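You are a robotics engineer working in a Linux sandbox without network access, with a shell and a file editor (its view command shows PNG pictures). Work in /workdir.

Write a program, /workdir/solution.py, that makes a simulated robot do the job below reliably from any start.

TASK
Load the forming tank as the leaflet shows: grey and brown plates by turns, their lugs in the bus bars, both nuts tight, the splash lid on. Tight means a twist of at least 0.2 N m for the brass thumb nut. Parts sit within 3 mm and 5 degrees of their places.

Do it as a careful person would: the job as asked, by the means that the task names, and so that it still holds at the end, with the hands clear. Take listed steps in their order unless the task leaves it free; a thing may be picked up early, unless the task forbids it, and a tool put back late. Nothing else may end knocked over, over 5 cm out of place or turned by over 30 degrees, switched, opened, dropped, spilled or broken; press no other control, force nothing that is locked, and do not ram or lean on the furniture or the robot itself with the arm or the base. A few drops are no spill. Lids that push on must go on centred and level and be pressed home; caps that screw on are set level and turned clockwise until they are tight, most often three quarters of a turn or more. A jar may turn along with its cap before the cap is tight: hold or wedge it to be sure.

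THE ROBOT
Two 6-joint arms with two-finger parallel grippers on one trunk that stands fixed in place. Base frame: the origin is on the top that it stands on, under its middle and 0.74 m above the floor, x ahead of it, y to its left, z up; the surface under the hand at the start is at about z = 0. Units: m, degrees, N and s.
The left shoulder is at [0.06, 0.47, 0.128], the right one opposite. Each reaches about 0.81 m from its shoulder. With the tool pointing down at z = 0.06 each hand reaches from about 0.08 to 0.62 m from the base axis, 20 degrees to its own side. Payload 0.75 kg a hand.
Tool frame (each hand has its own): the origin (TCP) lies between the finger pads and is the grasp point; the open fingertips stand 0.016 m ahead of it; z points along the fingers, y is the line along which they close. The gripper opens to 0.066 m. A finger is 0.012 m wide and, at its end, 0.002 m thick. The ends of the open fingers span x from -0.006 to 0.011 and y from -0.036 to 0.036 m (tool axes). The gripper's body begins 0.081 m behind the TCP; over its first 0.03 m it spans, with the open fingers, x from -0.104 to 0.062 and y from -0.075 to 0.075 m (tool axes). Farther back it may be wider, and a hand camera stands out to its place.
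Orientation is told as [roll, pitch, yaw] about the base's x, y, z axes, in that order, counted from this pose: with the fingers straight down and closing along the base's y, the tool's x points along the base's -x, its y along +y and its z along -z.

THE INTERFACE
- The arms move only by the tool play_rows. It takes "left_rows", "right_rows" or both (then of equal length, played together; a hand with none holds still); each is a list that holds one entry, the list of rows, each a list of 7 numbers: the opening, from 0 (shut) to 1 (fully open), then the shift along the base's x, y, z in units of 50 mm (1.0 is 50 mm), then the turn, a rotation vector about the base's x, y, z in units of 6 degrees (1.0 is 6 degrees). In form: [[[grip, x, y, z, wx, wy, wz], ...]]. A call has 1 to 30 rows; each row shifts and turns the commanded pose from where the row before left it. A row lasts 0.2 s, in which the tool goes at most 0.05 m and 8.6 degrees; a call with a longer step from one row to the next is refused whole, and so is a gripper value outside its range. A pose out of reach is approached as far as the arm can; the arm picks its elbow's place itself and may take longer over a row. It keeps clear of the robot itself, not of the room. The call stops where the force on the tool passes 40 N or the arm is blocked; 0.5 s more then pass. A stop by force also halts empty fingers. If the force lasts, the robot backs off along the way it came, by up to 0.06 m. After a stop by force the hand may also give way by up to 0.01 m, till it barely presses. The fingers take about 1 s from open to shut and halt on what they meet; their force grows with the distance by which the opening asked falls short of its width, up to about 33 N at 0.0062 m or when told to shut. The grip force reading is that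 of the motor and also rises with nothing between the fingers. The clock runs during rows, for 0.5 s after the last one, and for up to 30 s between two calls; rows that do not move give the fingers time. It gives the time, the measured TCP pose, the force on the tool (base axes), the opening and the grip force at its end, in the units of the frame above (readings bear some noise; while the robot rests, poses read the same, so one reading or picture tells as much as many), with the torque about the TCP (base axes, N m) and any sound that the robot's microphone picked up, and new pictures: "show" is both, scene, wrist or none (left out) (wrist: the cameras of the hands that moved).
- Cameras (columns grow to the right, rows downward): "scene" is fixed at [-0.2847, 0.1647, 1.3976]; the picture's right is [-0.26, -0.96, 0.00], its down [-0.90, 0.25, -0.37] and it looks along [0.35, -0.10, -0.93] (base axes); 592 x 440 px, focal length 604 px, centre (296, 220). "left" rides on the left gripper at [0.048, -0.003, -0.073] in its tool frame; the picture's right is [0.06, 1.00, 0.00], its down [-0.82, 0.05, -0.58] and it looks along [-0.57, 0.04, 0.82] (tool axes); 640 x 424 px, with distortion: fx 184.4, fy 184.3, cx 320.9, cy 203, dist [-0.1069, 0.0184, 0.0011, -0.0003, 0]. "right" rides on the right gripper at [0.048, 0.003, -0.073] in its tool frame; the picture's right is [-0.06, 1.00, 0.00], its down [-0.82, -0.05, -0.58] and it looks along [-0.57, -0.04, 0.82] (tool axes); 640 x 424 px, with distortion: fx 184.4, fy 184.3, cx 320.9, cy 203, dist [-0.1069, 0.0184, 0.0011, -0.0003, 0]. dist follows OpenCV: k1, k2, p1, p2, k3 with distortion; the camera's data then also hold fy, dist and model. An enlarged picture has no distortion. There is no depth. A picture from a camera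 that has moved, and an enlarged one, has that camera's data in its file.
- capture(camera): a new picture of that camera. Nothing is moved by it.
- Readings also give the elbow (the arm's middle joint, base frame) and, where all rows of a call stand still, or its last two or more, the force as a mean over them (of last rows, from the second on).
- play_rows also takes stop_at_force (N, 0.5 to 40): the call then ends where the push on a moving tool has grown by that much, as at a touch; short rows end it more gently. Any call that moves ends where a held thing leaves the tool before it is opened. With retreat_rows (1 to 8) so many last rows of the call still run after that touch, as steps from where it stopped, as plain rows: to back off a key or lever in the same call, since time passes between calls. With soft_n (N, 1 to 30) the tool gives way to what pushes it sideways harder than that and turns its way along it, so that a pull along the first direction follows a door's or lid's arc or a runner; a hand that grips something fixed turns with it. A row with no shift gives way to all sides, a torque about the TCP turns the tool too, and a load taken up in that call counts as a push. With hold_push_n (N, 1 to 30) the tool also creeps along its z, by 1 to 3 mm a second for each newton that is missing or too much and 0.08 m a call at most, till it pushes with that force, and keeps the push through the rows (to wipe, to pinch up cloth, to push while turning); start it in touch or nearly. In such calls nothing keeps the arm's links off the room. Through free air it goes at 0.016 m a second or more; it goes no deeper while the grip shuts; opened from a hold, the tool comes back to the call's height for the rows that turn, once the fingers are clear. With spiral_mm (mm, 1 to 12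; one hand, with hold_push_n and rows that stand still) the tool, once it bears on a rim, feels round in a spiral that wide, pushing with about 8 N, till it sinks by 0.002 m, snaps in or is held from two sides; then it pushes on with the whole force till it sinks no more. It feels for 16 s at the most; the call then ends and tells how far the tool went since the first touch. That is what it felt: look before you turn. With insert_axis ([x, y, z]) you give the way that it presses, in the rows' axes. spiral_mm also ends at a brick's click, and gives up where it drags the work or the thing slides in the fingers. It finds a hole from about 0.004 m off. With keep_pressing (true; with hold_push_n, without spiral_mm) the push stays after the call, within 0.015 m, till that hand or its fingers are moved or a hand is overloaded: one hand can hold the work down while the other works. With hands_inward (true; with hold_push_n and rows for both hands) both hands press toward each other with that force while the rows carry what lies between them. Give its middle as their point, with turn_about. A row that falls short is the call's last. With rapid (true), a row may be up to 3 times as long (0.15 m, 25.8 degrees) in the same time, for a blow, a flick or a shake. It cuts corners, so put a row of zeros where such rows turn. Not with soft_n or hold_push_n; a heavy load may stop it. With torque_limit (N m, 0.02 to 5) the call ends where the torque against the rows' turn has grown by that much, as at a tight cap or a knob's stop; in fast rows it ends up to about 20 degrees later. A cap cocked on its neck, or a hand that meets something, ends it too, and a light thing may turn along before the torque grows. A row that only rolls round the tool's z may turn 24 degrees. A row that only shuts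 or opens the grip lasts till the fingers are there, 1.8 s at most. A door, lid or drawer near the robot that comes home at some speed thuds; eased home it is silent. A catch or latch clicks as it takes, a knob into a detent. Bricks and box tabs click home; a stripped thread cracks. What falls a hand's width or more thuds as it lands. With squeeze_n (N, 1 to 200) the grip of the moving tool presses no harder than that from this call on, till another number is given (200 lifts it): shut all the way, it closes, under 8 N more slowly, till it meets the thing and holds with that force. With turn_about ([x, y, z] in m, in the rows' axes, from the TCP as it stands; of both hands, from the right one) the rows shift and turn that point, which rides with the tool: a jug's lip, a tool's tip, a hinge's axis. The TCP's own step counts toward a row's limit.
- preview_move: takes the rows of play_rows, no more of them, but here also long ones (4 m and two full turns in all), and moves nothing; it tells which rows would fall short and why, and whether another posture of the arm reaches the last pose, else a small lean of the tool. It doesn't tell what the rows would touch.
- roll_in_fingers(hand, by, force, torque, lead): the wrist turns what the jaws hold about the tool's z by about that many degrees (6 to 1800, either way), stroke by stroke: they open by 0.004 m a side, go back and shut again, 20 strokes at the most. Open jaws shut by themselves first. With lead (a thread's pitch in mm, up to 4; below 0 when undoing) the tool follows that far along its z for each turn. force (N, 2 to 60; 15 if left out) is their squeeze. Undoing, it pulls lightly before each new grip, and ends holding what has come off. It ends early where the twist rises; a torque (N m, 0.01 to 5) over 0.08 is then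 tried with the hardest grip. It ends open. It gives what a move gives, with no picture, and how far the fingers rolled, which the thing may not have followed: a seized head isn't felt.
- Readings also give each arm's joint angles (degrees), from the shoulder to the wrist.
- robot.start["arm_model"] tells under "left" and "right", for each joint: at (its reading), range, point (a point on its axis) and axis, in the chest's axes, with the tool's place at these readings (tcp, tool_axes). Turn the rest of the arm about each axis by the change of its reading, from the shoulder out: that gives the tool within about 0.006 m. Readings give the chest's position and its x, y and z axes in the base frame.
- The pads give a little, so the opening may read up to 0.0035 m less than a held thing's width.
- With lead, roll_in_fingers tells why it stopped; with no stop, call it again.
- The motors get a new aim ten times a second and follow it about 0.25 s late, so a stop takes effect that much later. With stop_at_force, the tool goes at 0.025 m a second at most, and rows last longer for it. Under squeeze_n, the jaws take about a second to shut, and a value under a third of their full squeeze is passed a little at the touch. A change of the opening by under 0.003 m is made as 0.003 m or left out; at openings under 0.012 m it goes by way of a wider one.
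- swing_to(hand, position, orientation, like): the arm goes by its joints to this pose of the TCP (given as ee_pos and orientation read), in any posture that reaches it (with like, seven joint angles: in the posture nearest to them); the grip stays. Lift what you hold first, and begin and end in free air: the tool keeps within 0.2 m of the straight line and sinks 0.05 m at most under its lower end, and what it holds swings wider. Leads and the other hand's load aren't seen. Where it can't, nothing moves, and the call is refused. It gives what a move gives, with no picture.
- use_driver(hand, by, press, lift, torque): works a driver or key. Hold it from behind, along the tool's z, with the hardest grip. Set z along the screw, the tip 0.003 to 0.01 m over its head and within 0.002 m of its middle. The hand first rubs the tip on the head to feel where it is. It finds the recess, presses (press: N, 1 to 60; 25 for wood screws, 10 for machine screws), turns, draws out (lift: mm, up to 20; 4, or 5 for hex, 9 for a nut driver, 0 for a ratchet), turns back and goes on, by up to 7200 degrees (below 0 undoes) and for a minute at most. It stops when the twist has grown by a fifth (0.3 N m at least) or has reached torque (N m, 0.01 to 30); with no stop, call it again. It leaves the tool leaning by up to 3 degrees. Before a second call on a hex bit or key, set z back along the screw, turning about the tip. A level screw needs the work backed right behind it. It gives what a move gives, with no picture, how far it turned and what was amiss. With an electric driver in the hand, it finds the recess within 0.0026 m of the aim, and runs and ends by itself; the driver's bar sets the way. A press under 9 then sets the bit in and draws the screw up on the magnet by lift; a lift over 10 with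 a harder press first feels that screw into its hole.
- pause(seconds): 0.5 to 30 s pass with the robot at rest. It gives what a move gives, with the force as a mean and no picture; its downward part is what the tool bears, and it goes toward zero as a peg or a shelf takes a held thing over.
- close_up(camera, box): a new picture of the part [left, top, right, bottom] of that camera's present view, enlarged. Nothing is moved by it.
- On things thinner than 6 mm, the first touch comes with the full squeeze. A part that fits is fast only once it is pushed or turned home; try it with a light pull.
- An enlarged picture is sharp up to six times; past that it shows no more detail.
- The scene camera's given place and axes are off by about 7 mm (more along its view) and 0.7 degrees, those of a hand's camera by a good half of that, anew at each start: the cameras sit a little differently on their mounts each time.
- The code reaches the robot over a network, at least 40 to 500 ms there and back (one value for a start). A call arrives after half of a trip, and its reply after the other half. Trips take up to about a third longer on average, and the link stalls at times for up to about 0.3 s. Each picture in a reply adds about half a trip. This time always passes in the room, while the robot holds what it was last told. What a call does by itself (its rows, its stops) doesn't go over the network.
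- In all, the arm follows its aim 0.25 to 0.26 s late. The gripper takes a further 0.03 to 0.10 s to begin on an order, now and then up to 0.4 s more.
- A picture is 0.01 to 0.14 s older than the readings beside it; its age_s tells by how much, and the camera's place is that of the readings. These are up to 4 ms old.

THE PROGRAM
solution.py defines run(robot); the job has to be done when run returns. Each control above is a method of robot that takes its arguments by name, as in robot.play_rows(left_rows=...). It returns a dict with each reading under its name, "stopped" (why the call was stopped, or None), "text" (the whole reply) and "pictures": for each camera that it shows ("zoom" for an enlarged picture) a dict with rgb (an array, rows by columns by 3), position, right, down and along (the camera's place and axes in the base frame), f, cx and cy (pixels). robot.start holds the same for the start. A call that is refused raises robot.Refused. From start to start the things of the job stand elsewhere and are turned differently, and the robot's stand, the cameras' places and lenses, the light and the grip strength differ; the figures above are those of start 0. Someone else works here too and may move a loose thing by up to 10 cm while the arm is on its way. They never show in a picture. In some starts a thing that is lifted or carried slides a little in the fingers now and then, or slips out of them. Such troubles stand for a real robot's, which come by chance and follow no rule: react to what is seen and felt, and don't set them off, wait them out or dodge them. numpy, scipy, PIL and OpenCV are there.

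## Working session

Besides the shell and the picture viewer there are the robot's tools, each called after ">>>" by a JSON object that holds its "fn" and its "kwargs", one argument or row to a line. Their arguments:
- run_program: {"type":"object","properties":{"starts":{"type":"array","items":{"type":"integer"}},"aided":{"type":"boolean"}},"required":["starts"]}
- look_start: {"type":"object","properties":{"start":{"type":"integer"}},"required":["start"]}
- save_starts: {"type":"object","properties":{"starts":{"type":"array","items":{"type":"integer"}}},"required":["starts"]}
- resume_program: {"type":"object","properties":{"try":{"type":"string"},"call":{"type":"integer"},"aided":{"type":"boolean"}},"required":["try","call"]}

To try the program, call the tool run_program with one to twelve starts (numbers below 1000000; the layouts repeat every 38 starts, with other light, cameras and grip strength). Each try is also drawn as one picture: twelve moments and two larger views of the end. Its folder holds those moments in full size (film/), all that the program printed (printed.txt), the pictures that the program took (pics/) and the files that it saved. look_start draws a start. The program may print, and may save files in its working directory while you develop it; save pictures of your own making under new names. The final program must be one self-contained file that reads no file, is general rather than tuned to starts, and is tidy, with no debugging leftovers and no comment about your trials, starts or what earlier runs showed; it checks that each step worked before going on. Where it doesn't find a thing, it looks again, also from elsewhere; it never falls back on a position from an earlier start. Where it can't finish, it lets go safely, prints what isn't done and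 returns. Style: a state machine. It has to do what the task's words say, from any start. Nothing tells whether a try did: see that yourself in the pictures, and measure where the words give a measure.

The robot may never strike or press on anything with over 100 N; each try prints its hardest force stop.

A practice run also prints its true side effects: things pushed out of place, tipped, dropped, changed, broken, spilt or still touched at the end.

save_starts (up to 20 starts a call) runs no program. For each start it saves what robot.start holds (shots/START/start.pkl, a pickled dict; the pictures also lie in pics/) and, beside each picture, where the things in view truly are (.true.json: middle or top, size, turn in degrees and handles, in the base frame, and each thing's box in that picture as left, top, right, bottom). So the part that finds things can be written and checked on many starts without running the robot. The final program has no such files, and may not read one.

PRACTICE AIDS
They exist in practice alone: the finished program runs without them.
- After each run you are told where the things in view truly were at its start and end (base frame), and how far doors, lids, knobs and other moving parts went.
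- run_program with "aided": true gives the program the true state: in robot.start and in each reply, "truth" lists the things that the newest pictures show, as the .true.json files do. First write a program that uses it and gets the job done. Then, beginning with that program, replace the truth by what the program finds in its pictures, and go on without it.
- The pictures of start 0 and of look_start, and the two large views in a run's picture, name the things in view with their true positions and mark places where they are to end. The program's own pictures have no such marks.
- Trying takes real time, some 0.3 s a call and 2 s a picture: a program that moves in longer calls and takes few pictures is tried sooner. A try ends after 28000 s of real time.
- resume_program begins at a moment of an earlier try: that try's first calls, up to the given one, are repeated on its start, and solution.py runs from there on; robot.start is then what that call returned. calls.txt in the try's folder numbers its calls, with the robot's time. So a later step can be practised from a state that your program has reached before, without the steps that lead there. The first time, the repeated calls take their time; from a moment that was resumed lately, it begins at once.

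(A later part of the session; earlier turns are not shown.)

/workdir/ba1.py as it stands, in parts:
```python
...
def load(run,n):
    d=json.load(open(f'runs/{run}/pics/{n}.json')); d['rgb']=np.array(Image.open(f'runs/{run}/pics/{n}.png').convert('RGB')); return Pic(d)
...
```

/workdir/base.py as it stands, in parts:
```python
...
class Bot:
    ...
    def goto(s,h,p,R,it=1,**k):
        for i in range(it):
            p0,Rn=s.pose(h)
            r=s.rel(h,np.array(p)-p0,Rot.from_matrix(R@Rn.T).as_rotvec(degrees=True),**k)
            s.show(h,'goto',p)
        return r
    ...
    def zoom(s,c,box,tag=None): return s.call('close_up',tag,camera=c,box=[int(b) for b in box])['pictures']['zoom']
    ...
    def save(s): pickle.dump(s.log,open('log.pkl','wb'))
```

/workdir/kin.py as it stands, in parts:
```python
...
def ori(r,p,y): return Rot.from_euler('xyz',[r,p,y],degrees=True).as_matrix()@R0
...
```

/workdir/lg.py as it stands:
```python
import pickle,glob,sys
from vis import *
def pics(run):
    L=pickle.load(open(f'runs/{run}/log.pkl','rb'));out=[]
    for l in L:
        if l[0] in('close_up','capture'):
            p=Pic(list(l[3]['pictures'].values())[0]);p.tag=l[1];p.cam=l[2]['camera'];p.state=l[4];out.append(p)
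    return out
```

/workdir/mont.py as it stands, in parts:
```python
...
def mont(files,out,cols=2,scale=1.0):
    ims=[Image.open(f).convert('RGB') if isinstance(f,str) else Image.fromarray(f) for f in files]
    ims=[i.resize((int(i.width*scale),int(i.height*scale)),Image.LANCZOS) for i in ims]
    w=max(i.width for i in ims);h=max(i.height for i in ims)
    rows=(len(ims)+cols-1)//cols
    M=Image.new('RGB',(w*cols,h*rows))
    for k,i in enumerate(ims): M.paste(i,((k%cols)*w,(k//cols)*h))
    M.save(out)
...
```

View /workdir/v/a.png

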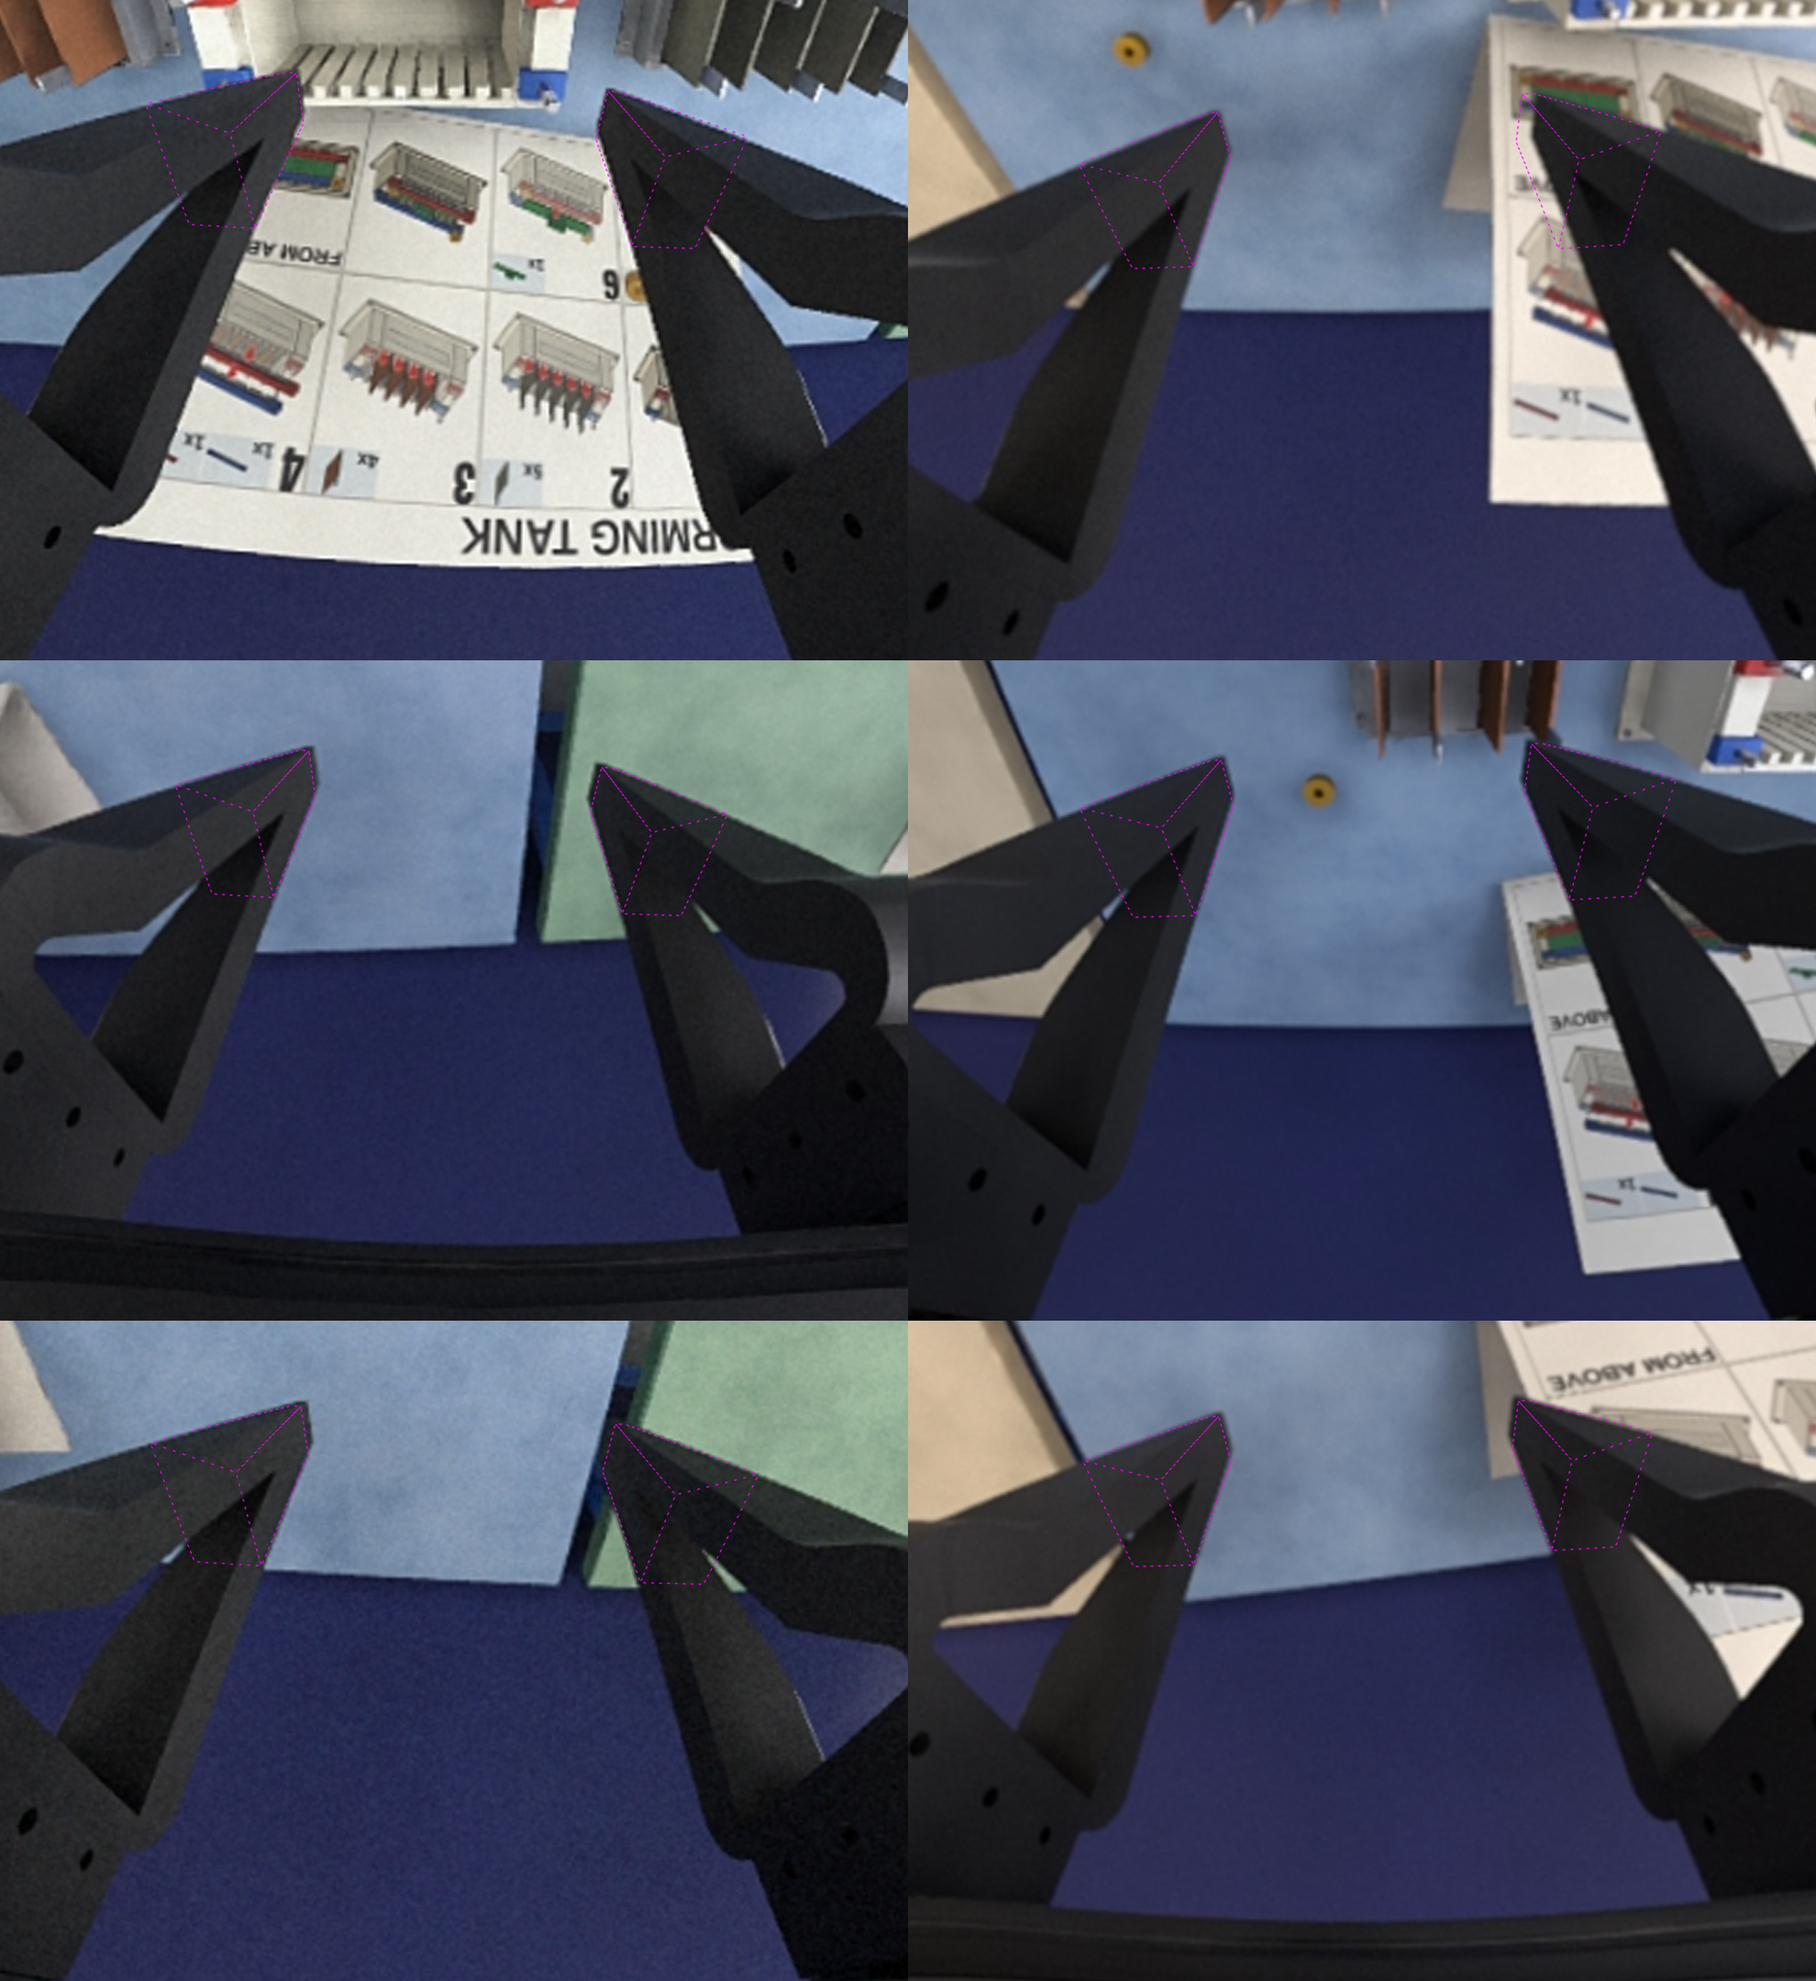

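```bash
cd /workdir && python3 -c "
import pickle,numpy as np
np.set_printoptions(precision=2,suppress=True,linewidth=200)
R=pickle.load(open('runs/008_start2/rec.pkl','rb'));q0=R[0][1]
for t,c,m,j,F,M,tt in R: print('%-9s'%t,' '.join('%6.2f'%v for v in c-q0),'|',' '.join('%6.2f'%v for v in c-m),'|',' '.join('%6.1f'%v for v in np.delete(j,2)),'|',F,tt)
"; cat runs/008_start2/calls.txt | head -5
```

```text
go          0.00   0.00   0.00   0.00   0.00   0.00 |  -0.67   0.07  -0.82   0.47   0.19  -0.18 |   66.7   29.2   50.3   -0.4  101.2   66.1 | [-4.8, -9.1, -4.9] 3.4
step1       0.20   0.20  -0.20   0.20   0.20   0.20 |  -0.44   0.09  -0.76   0.67   0.31  -0.15 |   66.7   29.3   50.0   -0.5  101.2   66.4 | [-1.1, -5.5, -1.9] 4.1
step1       0.40   0.40  -0.40   0.40   0.40   0.40 |  -0.35  -0.36  -0.00   0.85  -0.24  -0.06 |   66.7   29.9   49.1   -0.4  101.9   66.4 | [-5.3, -10.2, -5.3] 4.9
step1       0.60   0.60  -0.60   0.60   0.60   0.60 |  -0.33  -0.09  -0.27   1.00   0.04  -0.05 |   66.9   29.9   49.1   -0.3  102.0   66.6 | [-1.4, -1.6, -1.1] 5.7
step1       0.80   0.80  -0.80   0.80   0.80   0.80 |  -0.42  -0.07  -0.30   1.04  -0.14  -0.06 |   67.2   30.0   49.0   -0.2  102.3   66.9 | [-2.9, -7.7, -2.3] 6.4
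step1       1.00   1.00  -1.00   1.00   1.00   1.00 |  -0.37   0.09  -0.36   0.72  -0.15  -0.12 |   67.4   30.0   49.0    0.3  102.4   67.1 | [-4.0, -8.5, -3.6] 7.2
step1       1.20   1.20  -1.20   1.20   1.20   1.20 |  -0.23   0.12  -0.68   0.91   0.12   0.02 |   67.4   30.3   49.0    0.4  102.4   67.2 | [-3.8, -11.5, -4.8] 7.9
step1       1.40   1.40  -1.40   1.40   1.40   1.40 |  -0.26   0.00  -0.28   0.93  -0.35  -0.04 |   67.7   30.6   48.4    0.5  103.0   67.5 | [-3.6, -9.9, -4.2] 8.7
step1       1.60   1.60  -1.60   1.60   1.60   1.60 |  -0.31  -0.03  -0.44   1.16  -0.05  -0.08 |   67.9   30.9   48.3    0.5  103.1   67.7 | [-3.6, -10.2, -5.1] 9.4
step-1      1.40   1.40  -1.40   1.40   1.40   1.40 |  -0.52  -0.25  -0.21   0.96  -0.26  -0.29 |   67.9   30.9   48.3    0.5  103.0   67.7 | [-0.2, -3.1, -0.3] 10.2
step-1      1.20   1.20  -1.20   1.20   1.20   1.20 |  -0.55  -0.51   0.12   0.78  -0.31  -0.42 |   67.8   30.9   48.2    0.4  102.8   67.6 | [0.6, 2.2, 1.4] 10.9
step-1      1.00   1.00  -1.00   1.00   1.00   1.00 |  -0.54  -0.74   0.37   0.59  -0.53  -0.31 |   67.6   30.9   48.2    0.4  102.8   67.3 | [-0.1, -0.1, -0.1] 11.7
step-1      0.80   0.80  -0.80   0.80   0.80   0.80 |  -0.51  -0.90   0.53   0.50  -0.69  -0.26 |   67.3   30.8   48.2    0.4  102.8   67.1 | [-0.3, -1.8, -1.5] 12.6
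step-1      0.60   0.60  -0.60   0.60   0.60   0.60 |  -0.37  -1.02   0.17   0.51  -0.11  -0.18 |   67.0   30.8   48.7    0.1  102.0   66.7 | [4.0, 9.3, 4.2] 13.3
step-1      0.40   0.40  -0.40   0.40   0.40   0.40 |  -0.33  -1.27   0.45   0.31  -0.34  -0.14 |   66.7   30.8   48.7    0.1  102.0   66.5 | [0.8, 2.5, -0.5] 14.1
step-1      0.20   0.20  -0.20   0.20   0.20   0.20 |  -0.48  -1.37   0.49   0.80  -0.51  -0.16 |   66.7   30.8   48.7   -0.6  102.1   66.4 | [4.7, 11.4, 4.1] 14.8
step-1      0.00   0.00   0.00   0.00  -0.00   0.00 |  -0.44  -1.50   0.52   0.61  -0.62  -0.12 |   66.5   30.8   48.8   -0.6  102.0   66.1 | [3.2, 8.3, 2.7] 15.6
step-1     -0.20  -0.20   0.20  -0.20  -0.20  -0.20 |  -0.60  -1.49   0.21   0.83  -0.23  -0.32 |   66.4   30.4   49.6   -1.0  101.3   66.1 | [3.9, 12.7, 4.2] 16.3
step-1     -0.40  -0.40   0.40  -0.40  -0.40  -0.40 |  -0.52  -1.59   0.29   0.63  -0.40  -0.24 |   66.2   30.4   49.6   -1.0  101.3   65.8 | [1.8, 4.7, -1.4] 17.1
step-1     -0.60  -0.60   0.60  -0.60  -0.60  -0.60 |  -0.56  -1.66   0.51   0.81  -0.58  -0.21 |   66.0   30.2   49.6   -1.3  101.3   65.6 | [4.8, 10.6, 3.0] 17.9
step-1     -0.80  -0.80   0.80  -0.80  -0.80  -0.80 |  -0.48  -1.82   0.76   0.62  -0.87  -0.13 |   65.7   30.1   49.6   -1.4  101.3   65.3 | [1.1, 2.3, -2.1] 18.6
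step-1     -1.00  -1.00   1.00  -1.00  -1.00  -1.00 |  -0.50  -1.43   0.60   0.44  -0.62  -0.14 |   65.5   29.6   49.9   -1.4  101.0   65.2 | [4.2, 13.1, 4.8] 19.5
step-1     -1.20  -1.20   1.20  -1.20  -1.20  -1.20 |  -0.54  -1.63   0.85   0.38  -0.92  -0.25 |   65.4   29.6   49.9   -1.6  101.0   65.0 | [0.2, 1.3, -1.6] 20.2
step1      -1.00  -1.00   1.00  -1.00  -1.00  -1.00 |  -0.35  -1.39   0.59   0.63  -0.56  -0.06 |   65.4   29.6   49.9   -1.6  100.9   65.0 | [5.0, 12.0, 3.7] 21.0
step1      -0.80  -0.80   0.80  -0.80  -0.80  -0.80 |  -0.27  -1.28   0.40   0.83  -0.29   0.12 |   65.5   29.6   50.1   -1.6  100.7   65.0 | [4.9, 10.2, 4.8] 21.7
step1      -0.60  -0.60   0.60  -0.60  -0.60  -0.60 |  -0.25  -1.02   0.13   0.80  -0.07   0.20 |   65.7   29.6   50.1   -1.4  100.7   65.2 | [4.8, 8.9, 3.2] 22.7
step1      -0.40  -0.40   0.40  -0.40  -0.40  -0.40 |  -0.35  -0.76   0.15   0.98  -0.60   0.21 |   66.0   29.6   49.8   -1.4  101.5   65.4 | [-3.3, -6.7, -4.2] 23.6
step1      -0.20  -0.20   0.20  -0.20  -0.20  -0.20 |  -0.38  -0.65   0.28   1.00  -0.51   0.15 |   66.2   29.6   49.6   -1.2  101.5   65.6 | [-0.1, 1.6, -0.4] 24.4
step1       0.00  -0.00   0.00   0.00   0.00  -0.00 |  -0.26  -0.38  -0.04   1.07  -0.21   0.14 |   66.3   29.6   49.6   -1.0  101.5   65.8 | [2.4, 3.4, 2.1] 25.2
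step1       0.20   0.20  -0.20   0.20   0.20   0.20 |  -0.41  -0.18  -0.36   1.22   0.20  -0.02 |   66.6   29.6   49.7   -1.0  101.3   66.2 | [3.1, 6.0, 3.6] 26.0
step1       0.40   0.40  -0.40   0.40   0.40   0.40 |  -0.22   0.06  -0.68   0.82   0.33   0.06 |   66.6   29.6   49.7   -0.4  101.4   66.3 | [0.8, -1.9, -1.7] 26.7
step1       0.60   0.60  -0.60   0.60   0.60   0.60 |  -0.28   0.26  -0.90   0.96   0.41   0.09 |   66.9   29.6   49.7   -0.3  101.6   66.5 | [-2.1, -3.8, -1.5] 27.5
step1       0.80   0.80  -0.80   0.80   0.80   0.80 |  -0.30   0.12  -0.62   1.04  -0.01   0.06 |   67.1   29.8   49.5   -0.1  102.0   66.7 | [-4.0, -10.7, -5.1] 28.2
step1       1.00   1.00  -1.00   1.00   1.00   1.00 |  -0.33   0.31  -0.79   1.24   0.17   0.02 |   67.3   29.9   49.3   -0.1  102.2   67.0 | [-4.0, -10.7, -4.4] 29.0
step1       1.20   1.20  -1.20   1.20   1.20   1.20 |  -0.14   0.48  -0.98   0.83   0.24   0.09 |   67.4   30.0   49.2    0.4  102.3   67.1 | [-3.2, -7.0, -2.8] 29.7
step1       1.40   1.40  -1.40   1.40   1.40   1.40 |  -0.15   0.51  -1.19   0.90   0.14   0.16 |   67.6   30.1   49.2    0.5  102.6   67.3 | [-4.2, -9.8, -3.8] 30.5
step1       1.60   1.60  -1.60   1.60   1.60   1.60 |  -0.36   0.39  -1.02   1.13   0.20  -0.04 |   68.0   30.3   49.0    0.5  102.7   67.6 | [-3.2, -11.2, -5.0] 31.3
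wait        1.60   1.60  -1.60   1.60   1.60   1.60 |  -0.35   0.42  -1.03   1.09   0.27  -0.04 |   68.0   30.4   48.9    0.5  102.7   67.6 | [-2.3, -9.8, -4.1] 33.8
wait        1.60   1.60  -1.60   1.60   1.60   1.60 |  -0.37   0.33  -0.85   1.09   0.19  -0.05 |   68.0   30.4   48.8    0.5  102.7   67.6 | [-2.2, -7.5, -4.0] 36.4
wait        1.60   1.60  -1.60   1.60   1.60   1.60 |  -0.36   0.33  -0.79   1.05   0.21  -0.06 |   68.0   30.4   48.7    0.6  102.7   67.6 | [-2.3, -6.9, -3.4] 38.9
big-1_1    -1.40  -1.40   1.40  -1.40  -1.40  -1.40 |  -0.06  -1.08  -0.26   0.69  -0.20  -0.11 |   64.7   28.9   51.2   -2.1  100.1   64.7 | [6.8, 11.1, 4.5] 39.7
wait       -1.40  -1.40   1.40  -1.40  -1.40  -1.40 |  -0.13  -1.00  -0.43   0.78  -0.07  -0.07 |   64.7   28.8   51.3   -2.1  100.0   64.7 | [5.8, 11.1, 3.3] 40.9
big1_1      1.60   1.60  -1.60   1.60   1.60   1.60 |  -0.56   0.41  -0.65   1.11  -0.42  -0.04 |   68.2   30.4   48.4    0.5  103.4   67.6 | [-4.1, -9.8, -5.3] 41.6
wait        1.60   1.60  -1.60   1.60   1.60   1.60 |  -0.56   0.35  -0.53   1.11  -0.46  -0.14 |   68.2   30.5   48.4    0.5  103.5   67.7 | [-4.0, -9.3, -4.4] 42.8
big-1_3    -1.40  -1.40   1.40  -1.40  -1.40  -1.40 |  -0.47  -1.46   0.15   0.64  -0.38  -0.53 |   65.1   29.3   50.6   -1.9  100.4   65.1 | [5.8, 12.4, 4.5] 43.9
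wait       -1.40  -1.40   1.40  -1.40  -1.40  -1.40 |  -0.43  -1.31  -0.13   0.64  -0.02  -0.49 |   65.1   29.2   50.9   -2.0  100.0   65.1 | [4.9, 11.2, 3.6] 45.1
big1_3      1.60   1.60  -1.60   1.60   1.60   1.60 |  -0.29   0.27  -0.39   1.02  -0.03   0.21 |   67.9   30.6   48.2    0.6  103.0   67.4 | [-2.3, -7.5, -4.0] 46.2
wait        1.60   1.60  -1.60   1.60   1.60   1.60 |  -0.29   0.17  -0.23   0.83  -0.17   0.16 |   67.9   30.6   48.2    0.8  103.0   67.4 | [-2.6, -7.5, -2.7] 47.4
big-1_10   -1.40  -1.40   1.40  -1.40  -1.40  -1.40 |  -0.36  -1.31   0.30   0.46  -0.53  -0.23 |   65.0   29.2   50.5   -1.8  100.5   64.8 | [4.1, 12.6, 4.7] 50.0
wait       -1.40  -1.40   1.40  -1.40  -1.40  -1.40 |  -0.35  -1.29   0.28   0.46  -0.53  -0.23 |   65.0   29.1   50.5   -1.9  100.5   64.8 | [3.6, 7.4, 2.9] 51.2
big1_10     1.60   1.60  -1.60   1.60   1.60   1.60 |  -0.44   0.02  -0.43   1.16  -0.11  -0.12 |   68.1   30.8   48.3    0.5  103.1   67.7 | [-4.8, -10.6, -3.3] 53.8
wait        1.60   1.60  -1.60   1.60   1.60   1.60 |  -0.45  -0.01  -0.35   1.16  -0.16  -0.12 |   68.1   30.8   48.2    0.5  103.1   67.7 | [-4.4, -10.5, -4.4] 54.9
go        -18.31 -40.87  54.89   0.00 -14.02 -18.31 |  -1.09  -0.27   0.36   0.45  -0.76  -1.11 |   48.9  -11.4  104.0   -0.5   88.1   48.8 | [3.3, 4.4, 2.9] 57.5
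big1      -15.31 -37.87  51.89   3.00 -11.02 -15.31 |  -0.51   0.55  -0.52   0.88  -0.14  -0.44 |   51.3   -9.2  101.9    2.1   90.5   51.1 | [-3.3, -4.0, -3.3] 58.9
big-1     -18.31 -40.87  54.89  -0.00 -14.02 -18.31 |  -0.60  -0.17   0.34   0.40  -0.62  -0.62 |   48.3  -11.5  104.0   -0.3   87.9   48.2 | [3.0, 4.7, 2.8] 60.2
big1      -15.31 -37.87  51.89   3.00 -11.02 -15.31 |  -0.56   0.67  -0.81   0.84   0.25  -0.38 |   51.3   -9.4  102.2    2.2   90.1   51.1 | [-2.8, -4.0, -3.0] 61.6
big-1     -18.31 -40.87  54.89  -0.00 -14.02 -18.31 |  -0.39  -0.39   0.54   0.18  -0.66  -0.40 |   48.2  -11.3  103.9   -0.2   88.0   48.1 | [3.7, 4.7, 3.7] 62.9
go         12.95  -4.65  16.58 -39.52 -18.86  15.84 |  -0.41   0.10  -0.97   0.19  -0.08   0.19 |   79.3   24.5   67.0  -39.6   82.6   81.6 | [-0.7, -8.6, -3.9] 65.5
big1       15.95  -1.65  13.58 -36.52 -15.86  18.84 |  -0.45   0.02  -0.72   0.84  -0.31   0.36 |   82.4   27.5   63.8  -37.3   85.8   84.5 | [-1.4, -9.2, -3.0] 66.8
big-1      12.95  -4.65  16.58 -39.52 -18.86  15.84 |  -0.49  -1.57   0.22   0.45  -0.52  -0.07 |   79.5   26.2   65.8  -39.9   83.1   81.9 | [1.3, 11.2, 1.7] 68.2
big1       15.95  -1.65  13.58 -36.52 -15.86  18.84 |  -0.29   0.03  -0.66   0.93  -0.34   0.28 |   82.2   27.5   63.7  -37.4   85.8   84.5 | [-0.8, -9.6, -2.3] 69.5
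big-1      12.95  -4.65  16.58 -39.52 -18.86  15.84 |  -0.46  -1.71   0.68   0.32  -0.81  -0.13 |   79.4   26.2   65.5  -39.8   83.2   82.0 | [1.0, 11.2, 1.9] 70.9
1 3.4 s play_rows
2 4.1 s play_rows
3 4.9 s play_rows
4 5.7 s play_rows
5 6.4 s play_rows
```

```bash
cd /workdir
cat > solution.py <<'E'
import sys; sys.path.insert(0,'/workdir')
from kin import *; from base import Bot
def run(robot):
    b=Bot(robot); b.show=lambda *a,**k:None
    for h,s in (('left',1),('right',-1)):
        b.goto(h,[.22,s*.36,.28],ori(0,0,0)); b.goto(h,[.15,s*.3,.24],ori(0,25,0))
        for g in (1,.6,.25,0):
            b.rel(h,[0,0,0],grip=g,hold=3)
            b.zoom(h,[110,60,530,340],'f%g'%g)
            if g in(1,.25): b.zoom(h,[230,110,410,230],'t%g'%g)
        b.rel(h,[0,0,0],grip=1)
    b.goto('right',[.25,-.17,.25],ori(0,-30,90),it=2)
    b.goto('left',[.25,.1,.2],ori(0,0,0),it=2,grip=.1)
    b.zoom('right',[200,100,440,260],'side'); b.cap('right','side')
    b.goto('left',[.25,.1,.2],ori(0,0,-90),it=2)
    b.zoom('right',[200,100,440,260],'front'); b.cap('right','front')
    b.save()
E
```

```text
(no output)
```

>>> {"fn": "run_program", "kwargs": {
  "starts": [0,1,2,6],
  "aided": true
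}}

```text
start 0: the program ran to its end; ended at 38 s after 36 calls; force stops 0; side effects: none; picture: runs/009_start0/film.png
truly, at the start (base frame, m): small negative plate middle [0.305, 0.356, 0.058], turned -90.0 degrees; small negative plate middle [0.305, 0.325, 0.058], turned 90.0 degrees; small negative plate middle [0.305, 0.288, 0.058], turned -90.0 degrees; small negative plate middle [0.305, 0.254, 0.058], turned 90.0 degrees; small negative plate middle [0.305, 0.223, 0.058], turned -90.0 degrees; small positive plate middle [0.305, -0.171, 0.058], turned -90.0 degrees; small positive plate middle [0.305, -0.202, 0.058], turned 90.0 degrees; small positive plate middle [0.305, -0.239, 0.058], turned -90.0 degrees; small positive plate middle [0.305, -0.273, 0.058], turned 90.0 degrees; red bus bar middle [0.141, -0.272, 0.008], turned 86.0 degrees; blue bus bar middle [0.059, 0.242, 0.008], turned 88.0 degrees; splash lid middle [0.175, 0.064, 0.02], turned -103.0 degrees; brass thumb nut middle [0.322, -0.344, 0.008], turned 21.0 degrees; brass thumb nut middle [0.381, -0.378, 0.008], turned 169.0 degrees; tank leaflet middle [0.504, 0.09, 0.133], turned -100.0 degrees
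truly, at the end (base frame, m): small negative plate middle [0.305, 0.356, 0.058], turned -90.0 degrees; small negative plate middle [0.305, 0.325, 0.058], turned 90.0 degrees; small negative plate middle [0.305, 0.288, 0.058], turned -90.0 degrees; small negative plate middle [0.305, 0.254, 0.058], turned 90.0 degrees; small negative plate middle [0.305, 0.223, 0.058], turned -90.0 degrees; small positive plate middle [0.305, -0.171, 0.058], turned -90.0 degrees; small positive plate middle [0.305, -0.202, 0.058], turned 90.0 degrees; small positive plate middle [0.305, -0.239, 0.058], turned -90.0 degrees; small positive plate middle [0.305, -0.273, 0.058], turned 90.0 degrees; red bus bar middle [0.141, -0.272, 0.008], turned 86.0 degrees; blue bus bar middle [0.059, 0.242, 0.008], turned 88.0 degrees; splash lid middle [0.175, 0.064, 0.02], turned -103.0 degrees; brass thumb nut middle [0.322, -0.344, 0.008], turned 21.0 degrees; brass thumb nut middle [0.381, -0.378, 0.008], turned 169.0 degrees; tank leaflet middle [0.504, 0.09, 0.133], turned -100.0 degrees

start 1: the program ran to its end; ended at 37 s after 36 calls; force stops 0; side effects: none; picture: runs/009_start1/film.png
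truly, at the start (base frame, m): small negative plate middle [0.305, 0.256, 0.058], turned -90.0 degrees; small negative plate middle [0.305, 0.225, 0.058], turned 90.0 degrees; small negative plate middle [0.305, 0.188, 0.058], turned -90.0 degrees; small negative plate middle [0.305, 0.154, 0.058], turned 90.0 degrees; small negative plate middle [0.305, 0.123, 0.058], turned -90.0 degrees; small positive plate middle [0.305, -0.271, 0.058], turned -90.0 degrees; small positive plate middle [0.305, -0.302, 0.058], turned 90.0 degrees; small positive plate middle [0.305, -0.339, 0.058], turned -90.0 degrees; small positive plate middle [0.305, -0.373, 0.058], turned 90.0 degrees; red bus bar middle [0.172, -0.337, 0.008], turned 76.0 degrees; blue bus bar middle [0.162, 0.272, 0.008], turned -116.0 degrees; splash lid middle [0.195, -0.103, 0.02], turned 86.0 degrees; brass thumb nut middle [0.252, -0.458, 0.008], turned -166.0 degrees; brass thumb nut middle [0.401, -0.429, 0.008], turned -104.0 degrees
truly, at the end (base frame, m): small negative plate middle [0.305, 0.256, 0.058], turned -90.0 degrees; small negative plate middle [0.305, 0.225, 0.058], turned 90.0 degrees; small negative plate middle [0.305, 0.188, 0.058], turned -90.0 degrees; small negative plate middle [0.305, 0.154, 0.058], turned 90.0 degrees; small negative plate middle [0.305, 0.123, 0.058], turned -90.0 degrees; small positive plate middle [0.305, -0.271, 0.058], turned -90.0 degrees; small positive plate middle [0.305, -0.302, 0.058], turned 90.0 degrees; small positive plate middle [0.305, -0.339, 0.058], turned -90.0 degrees; small positive plate middle [0.305, -0.373, 0.058], turned 90.0 degrees; red bus bar middle [0.172, -0.337, 0.008], turned 76.0 degrees; blue bus bar middle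 [0.162, 0.272, 0.008], turned -116.0 degrees; splash lid middle [0.195, -0.103, 0.02], turned 86.0 degrees; brass thumb nut middle [0.252, -0.458, 0.008], turned -166.0 degrees; tank leaflet middle [0.56, -0.044, 0.133], turned -79.0 degrees

start 2: the program ran to its end; ended at 34 s after 36 calls; force stops 0; side effects: none; picture: runs/009_start2/film.png
truly, at the start (base frame, m): small negative plate middle [0.255, 0.306, 0.058], turned -90.0 degrees; small negative plate middle [0.255, 0.275, 0.058], turned 90.0 degrees; small negative plate middle [0.255, 0.238, 0.058], turned -90.0 degrees; small negative plate middle [0.255, 0.204, 0.058], turned 90.0 degrees; small negative plate middle [0.255, 0.173, 0.058], turned -90.0 degrees; small positive plate middle [0.255, -0.221, 0.058], turned -90.0 degrees; small positive plate middle [0.255, -0.252, 0.058], turned 90.0 degrees; small positive plate middle [0.255, -0.289, 0.058], turned -90.0 degrees; small positive plate middle [0.255, -0.323, 0.058], turned 90.0 degrees; red bus bar middle [0.152, -0.306, 0.008], turned -105.0 degrees; blue bus bar middle [0.082, 0.225, 0.008], turned 32.0 degrees; splash lid middle [0.135, 0.041, 0.02], turned -88.0 degrees; brass thumb nut middle [0.354, -0.4, 0.008], turned 47.0 degrees; brass thumb nut middle [0.291, -0.388, 0.008], turned 4.0 degrees; tank leaflet middle [0.474, -0.081, 0.133], turned -86.0 degrees
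truly, at the end (base frame, m): small negative plate middle [0.255, 0.306, 0.058], turned -90.0 degrees; small negative plate middle [0.255, 0.275, 0.058], turned 90.0 degrees; small negative plate middle [0.255, 0.238, 0.058], turned -90.0 degrees; small negative plate middle [0.255, 0.204, 0.058], turned 90.0 degrees; small negative plate middle [0.255, 0.173, 0.058], turned -90.0 degrees; small positive plate middle [0.255, -0.221, 0.058], turned -90.0 degrees; small positive plate middle [0.255, -0.252, 0.058], turned 90.0 degrees; small positive plate middle [0.255, -0.289, 0.058], turned -90.0 degrees; small positive plate middle [0.255, -0.323, 0.058], turned 90.0 degrees; red bus bar middle [0.152, -0.306, 0.008], turned -105.0 degrees; blue bus bar middle [0.082, 0.225, 0.008], turned 32.0 degrees; splash lid middle [0.135, 0.041, 0.02], turned -88.0 degrees; brass thumb nut middle [0.354, -0.4, 0.008], turned 47.0 degrees; tank leaflet middle [0.474, -0.081, 0.133], turned -86.0 degrees

start 6: the program ran to its end; ended at 36 s after 36 calls; force stops 0; side effects: none; picture: runs/009_start6/film.png
truly, at the start (base frame, m): small negative plate middle [0.255, 0.306, 0.058], turned -90.0 degrees; small negative plate middle [0.255, 0.275, 0.058], turned 90.0 degrees; small negative plate middle [0.255, 0.238, 0.058], turned -90.0 degrees; small negative plate middle [0.255, 0.204, 0.058], turned 90.0 degrees; small negative plate middle [0.255, 0.173, 0.058], turned -90.0 degrees; small positive plate middle [0.255, -0.221, 0.058], turned -90.0 degrees; small positive plate middle [0.255, -0.252, 0.058], turned 90.0 degrees; small positive plate middle [0.255, -0.289, 0.058], turned -90.0 degrees; small positive plate middle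 [0.255, -0.323, 0.058], turned 90.0 degrees; red bus bar middle [0.0, -0.161, 0.008], turned -19.0 degrees; blue bus bar middle [0.02, 0.219, 0.008], turned 117.0 degrees; splash lid middle [0.117, -0.002, 0.02], turned -96.0 degrees; brass thumb nut middle [0.289, -0.391, 0.008], turned 89.0 degrees; brass thumb nut middle [0.229, -0.438, 0.008], turned -11.0 degrees; tank leaflet middle [0.533, -0.009, 0.133], turned -102.0 degrees
truly, at the end (base frame, m): small negative plate middle [0.255, 0.306, 0.058], turned -90.0 degrees; small negative plate middle [0.255, 0.275, 0.058], turned 90.0 degrees; small negative plate middle [0.255, 0.238, 0.058], turned -90.0 degrees; small negative plate middle [0.255, 0.204, 0.058], turned 90.0 degrees; small negative plate middle [0.255, 0.173, 0.058], turned -90.0 degrees; small positive plate middle [0.255, -0.221, 0.058], turned -90.0 degrees; small positive plate middle [0.255, -0.252, 0.058], turned 90.0 degrees; small positive plate middle [0.255, -0.289, 0.058], turned -90.0 degrees; small positive plate middle [0.255, -0.323, 0.058], turned 90.0 degrees; red bus bar middle [0.0, -0.161, 0.008], turned -19.0 degrees; blue bus bar middle [0.02, 0.219, 0.008], turned 117.0 degrees; splash lid middle [0.117, -0.002, 0.02], turned -96.0 degrees; brass thumb nut middle [0.289, -0.391, 0.008], turned 89.0 degrees; brass thumb nut middle [0.229, -0.438, 0.008], turned -11.0 degrees; tank leaflet middle [0.533, -0.009, 0.133], turned -102.0 degrees
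```

```bash
cd /workdir && python3 -c "
from lg import *; from mont import mont
P=pics('009_start0')
for i,p in enumerate(P): print(i,p.tag,p.cam,p.rgb.shape,round(p.f),round(p.cx),round(p.cy),p.state[p.cam+'_grip_width'])
g=lambda a:((a/255.)**.6*255).astype('uint8')
mont([g(P[i].rgb) for i in (0,1,2,3,4,5,12,14,15)],'v/a.png',3,1)
import pickle
for l in pickle.load(open('runs/009_start0/log.pkl','rb'))[:12]: print(l[0],round(l[5],2),l[4]['t'])
print(l[3]['text'])
"
```

```text
0 f1 left (422, 640, 3) 235 321 217 0.066
1 t1 left (422, 640, 3) 617 323 329 0.066
2 f0.6 left (422, 640, 3) 235 321 217 0.0399
3 f0.25 left (422, 640, 3) 235 321 217 0.0159
4 t0.25 left (422, 640, 3) 617 323 329 0.0159
5 f0 left (422, 640, 3) 235 321 217 0.0
6 f1 right (422, 640, 3) 235 321 217 0.066
7 t1 right (422, 640, 3) 617 323 329 0.066
8 f0.6 right (422, 640, 3) 235 321 217 0.0399
9 f0.25 right (422, 640, 3) 235 321 217 0.0171
10 t0.25 right (422, 640, 3) 617 323 329 0.0171
11 f0 right (422, 640, 3) 235 321 217 0.0
12 side right (422, 640, 3) 451 322 275 0.066
13 side right (424, 640, 3) 184 321 203 0.066
14 front right (422, 640, 3) 451 322 275 0.066
15 front right (424, 640, 3) 184 321 203 0.066
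play_rows 2.85 2.8
play_rows 1.51 4.2
play_rows 1.38 5.6
close_up 2.0 5.6
close_up 1.19 5.6
play_rows 1.93 7.8
close_up 1.36 7.8
play_rows 1.9 9.8
close_up 1.55 9.8
close_up 1.11 9.8
play_rows 1.75 11.7
close_up 1.79 11.7
1.27 times; it has an f, cx and cy of its own
```

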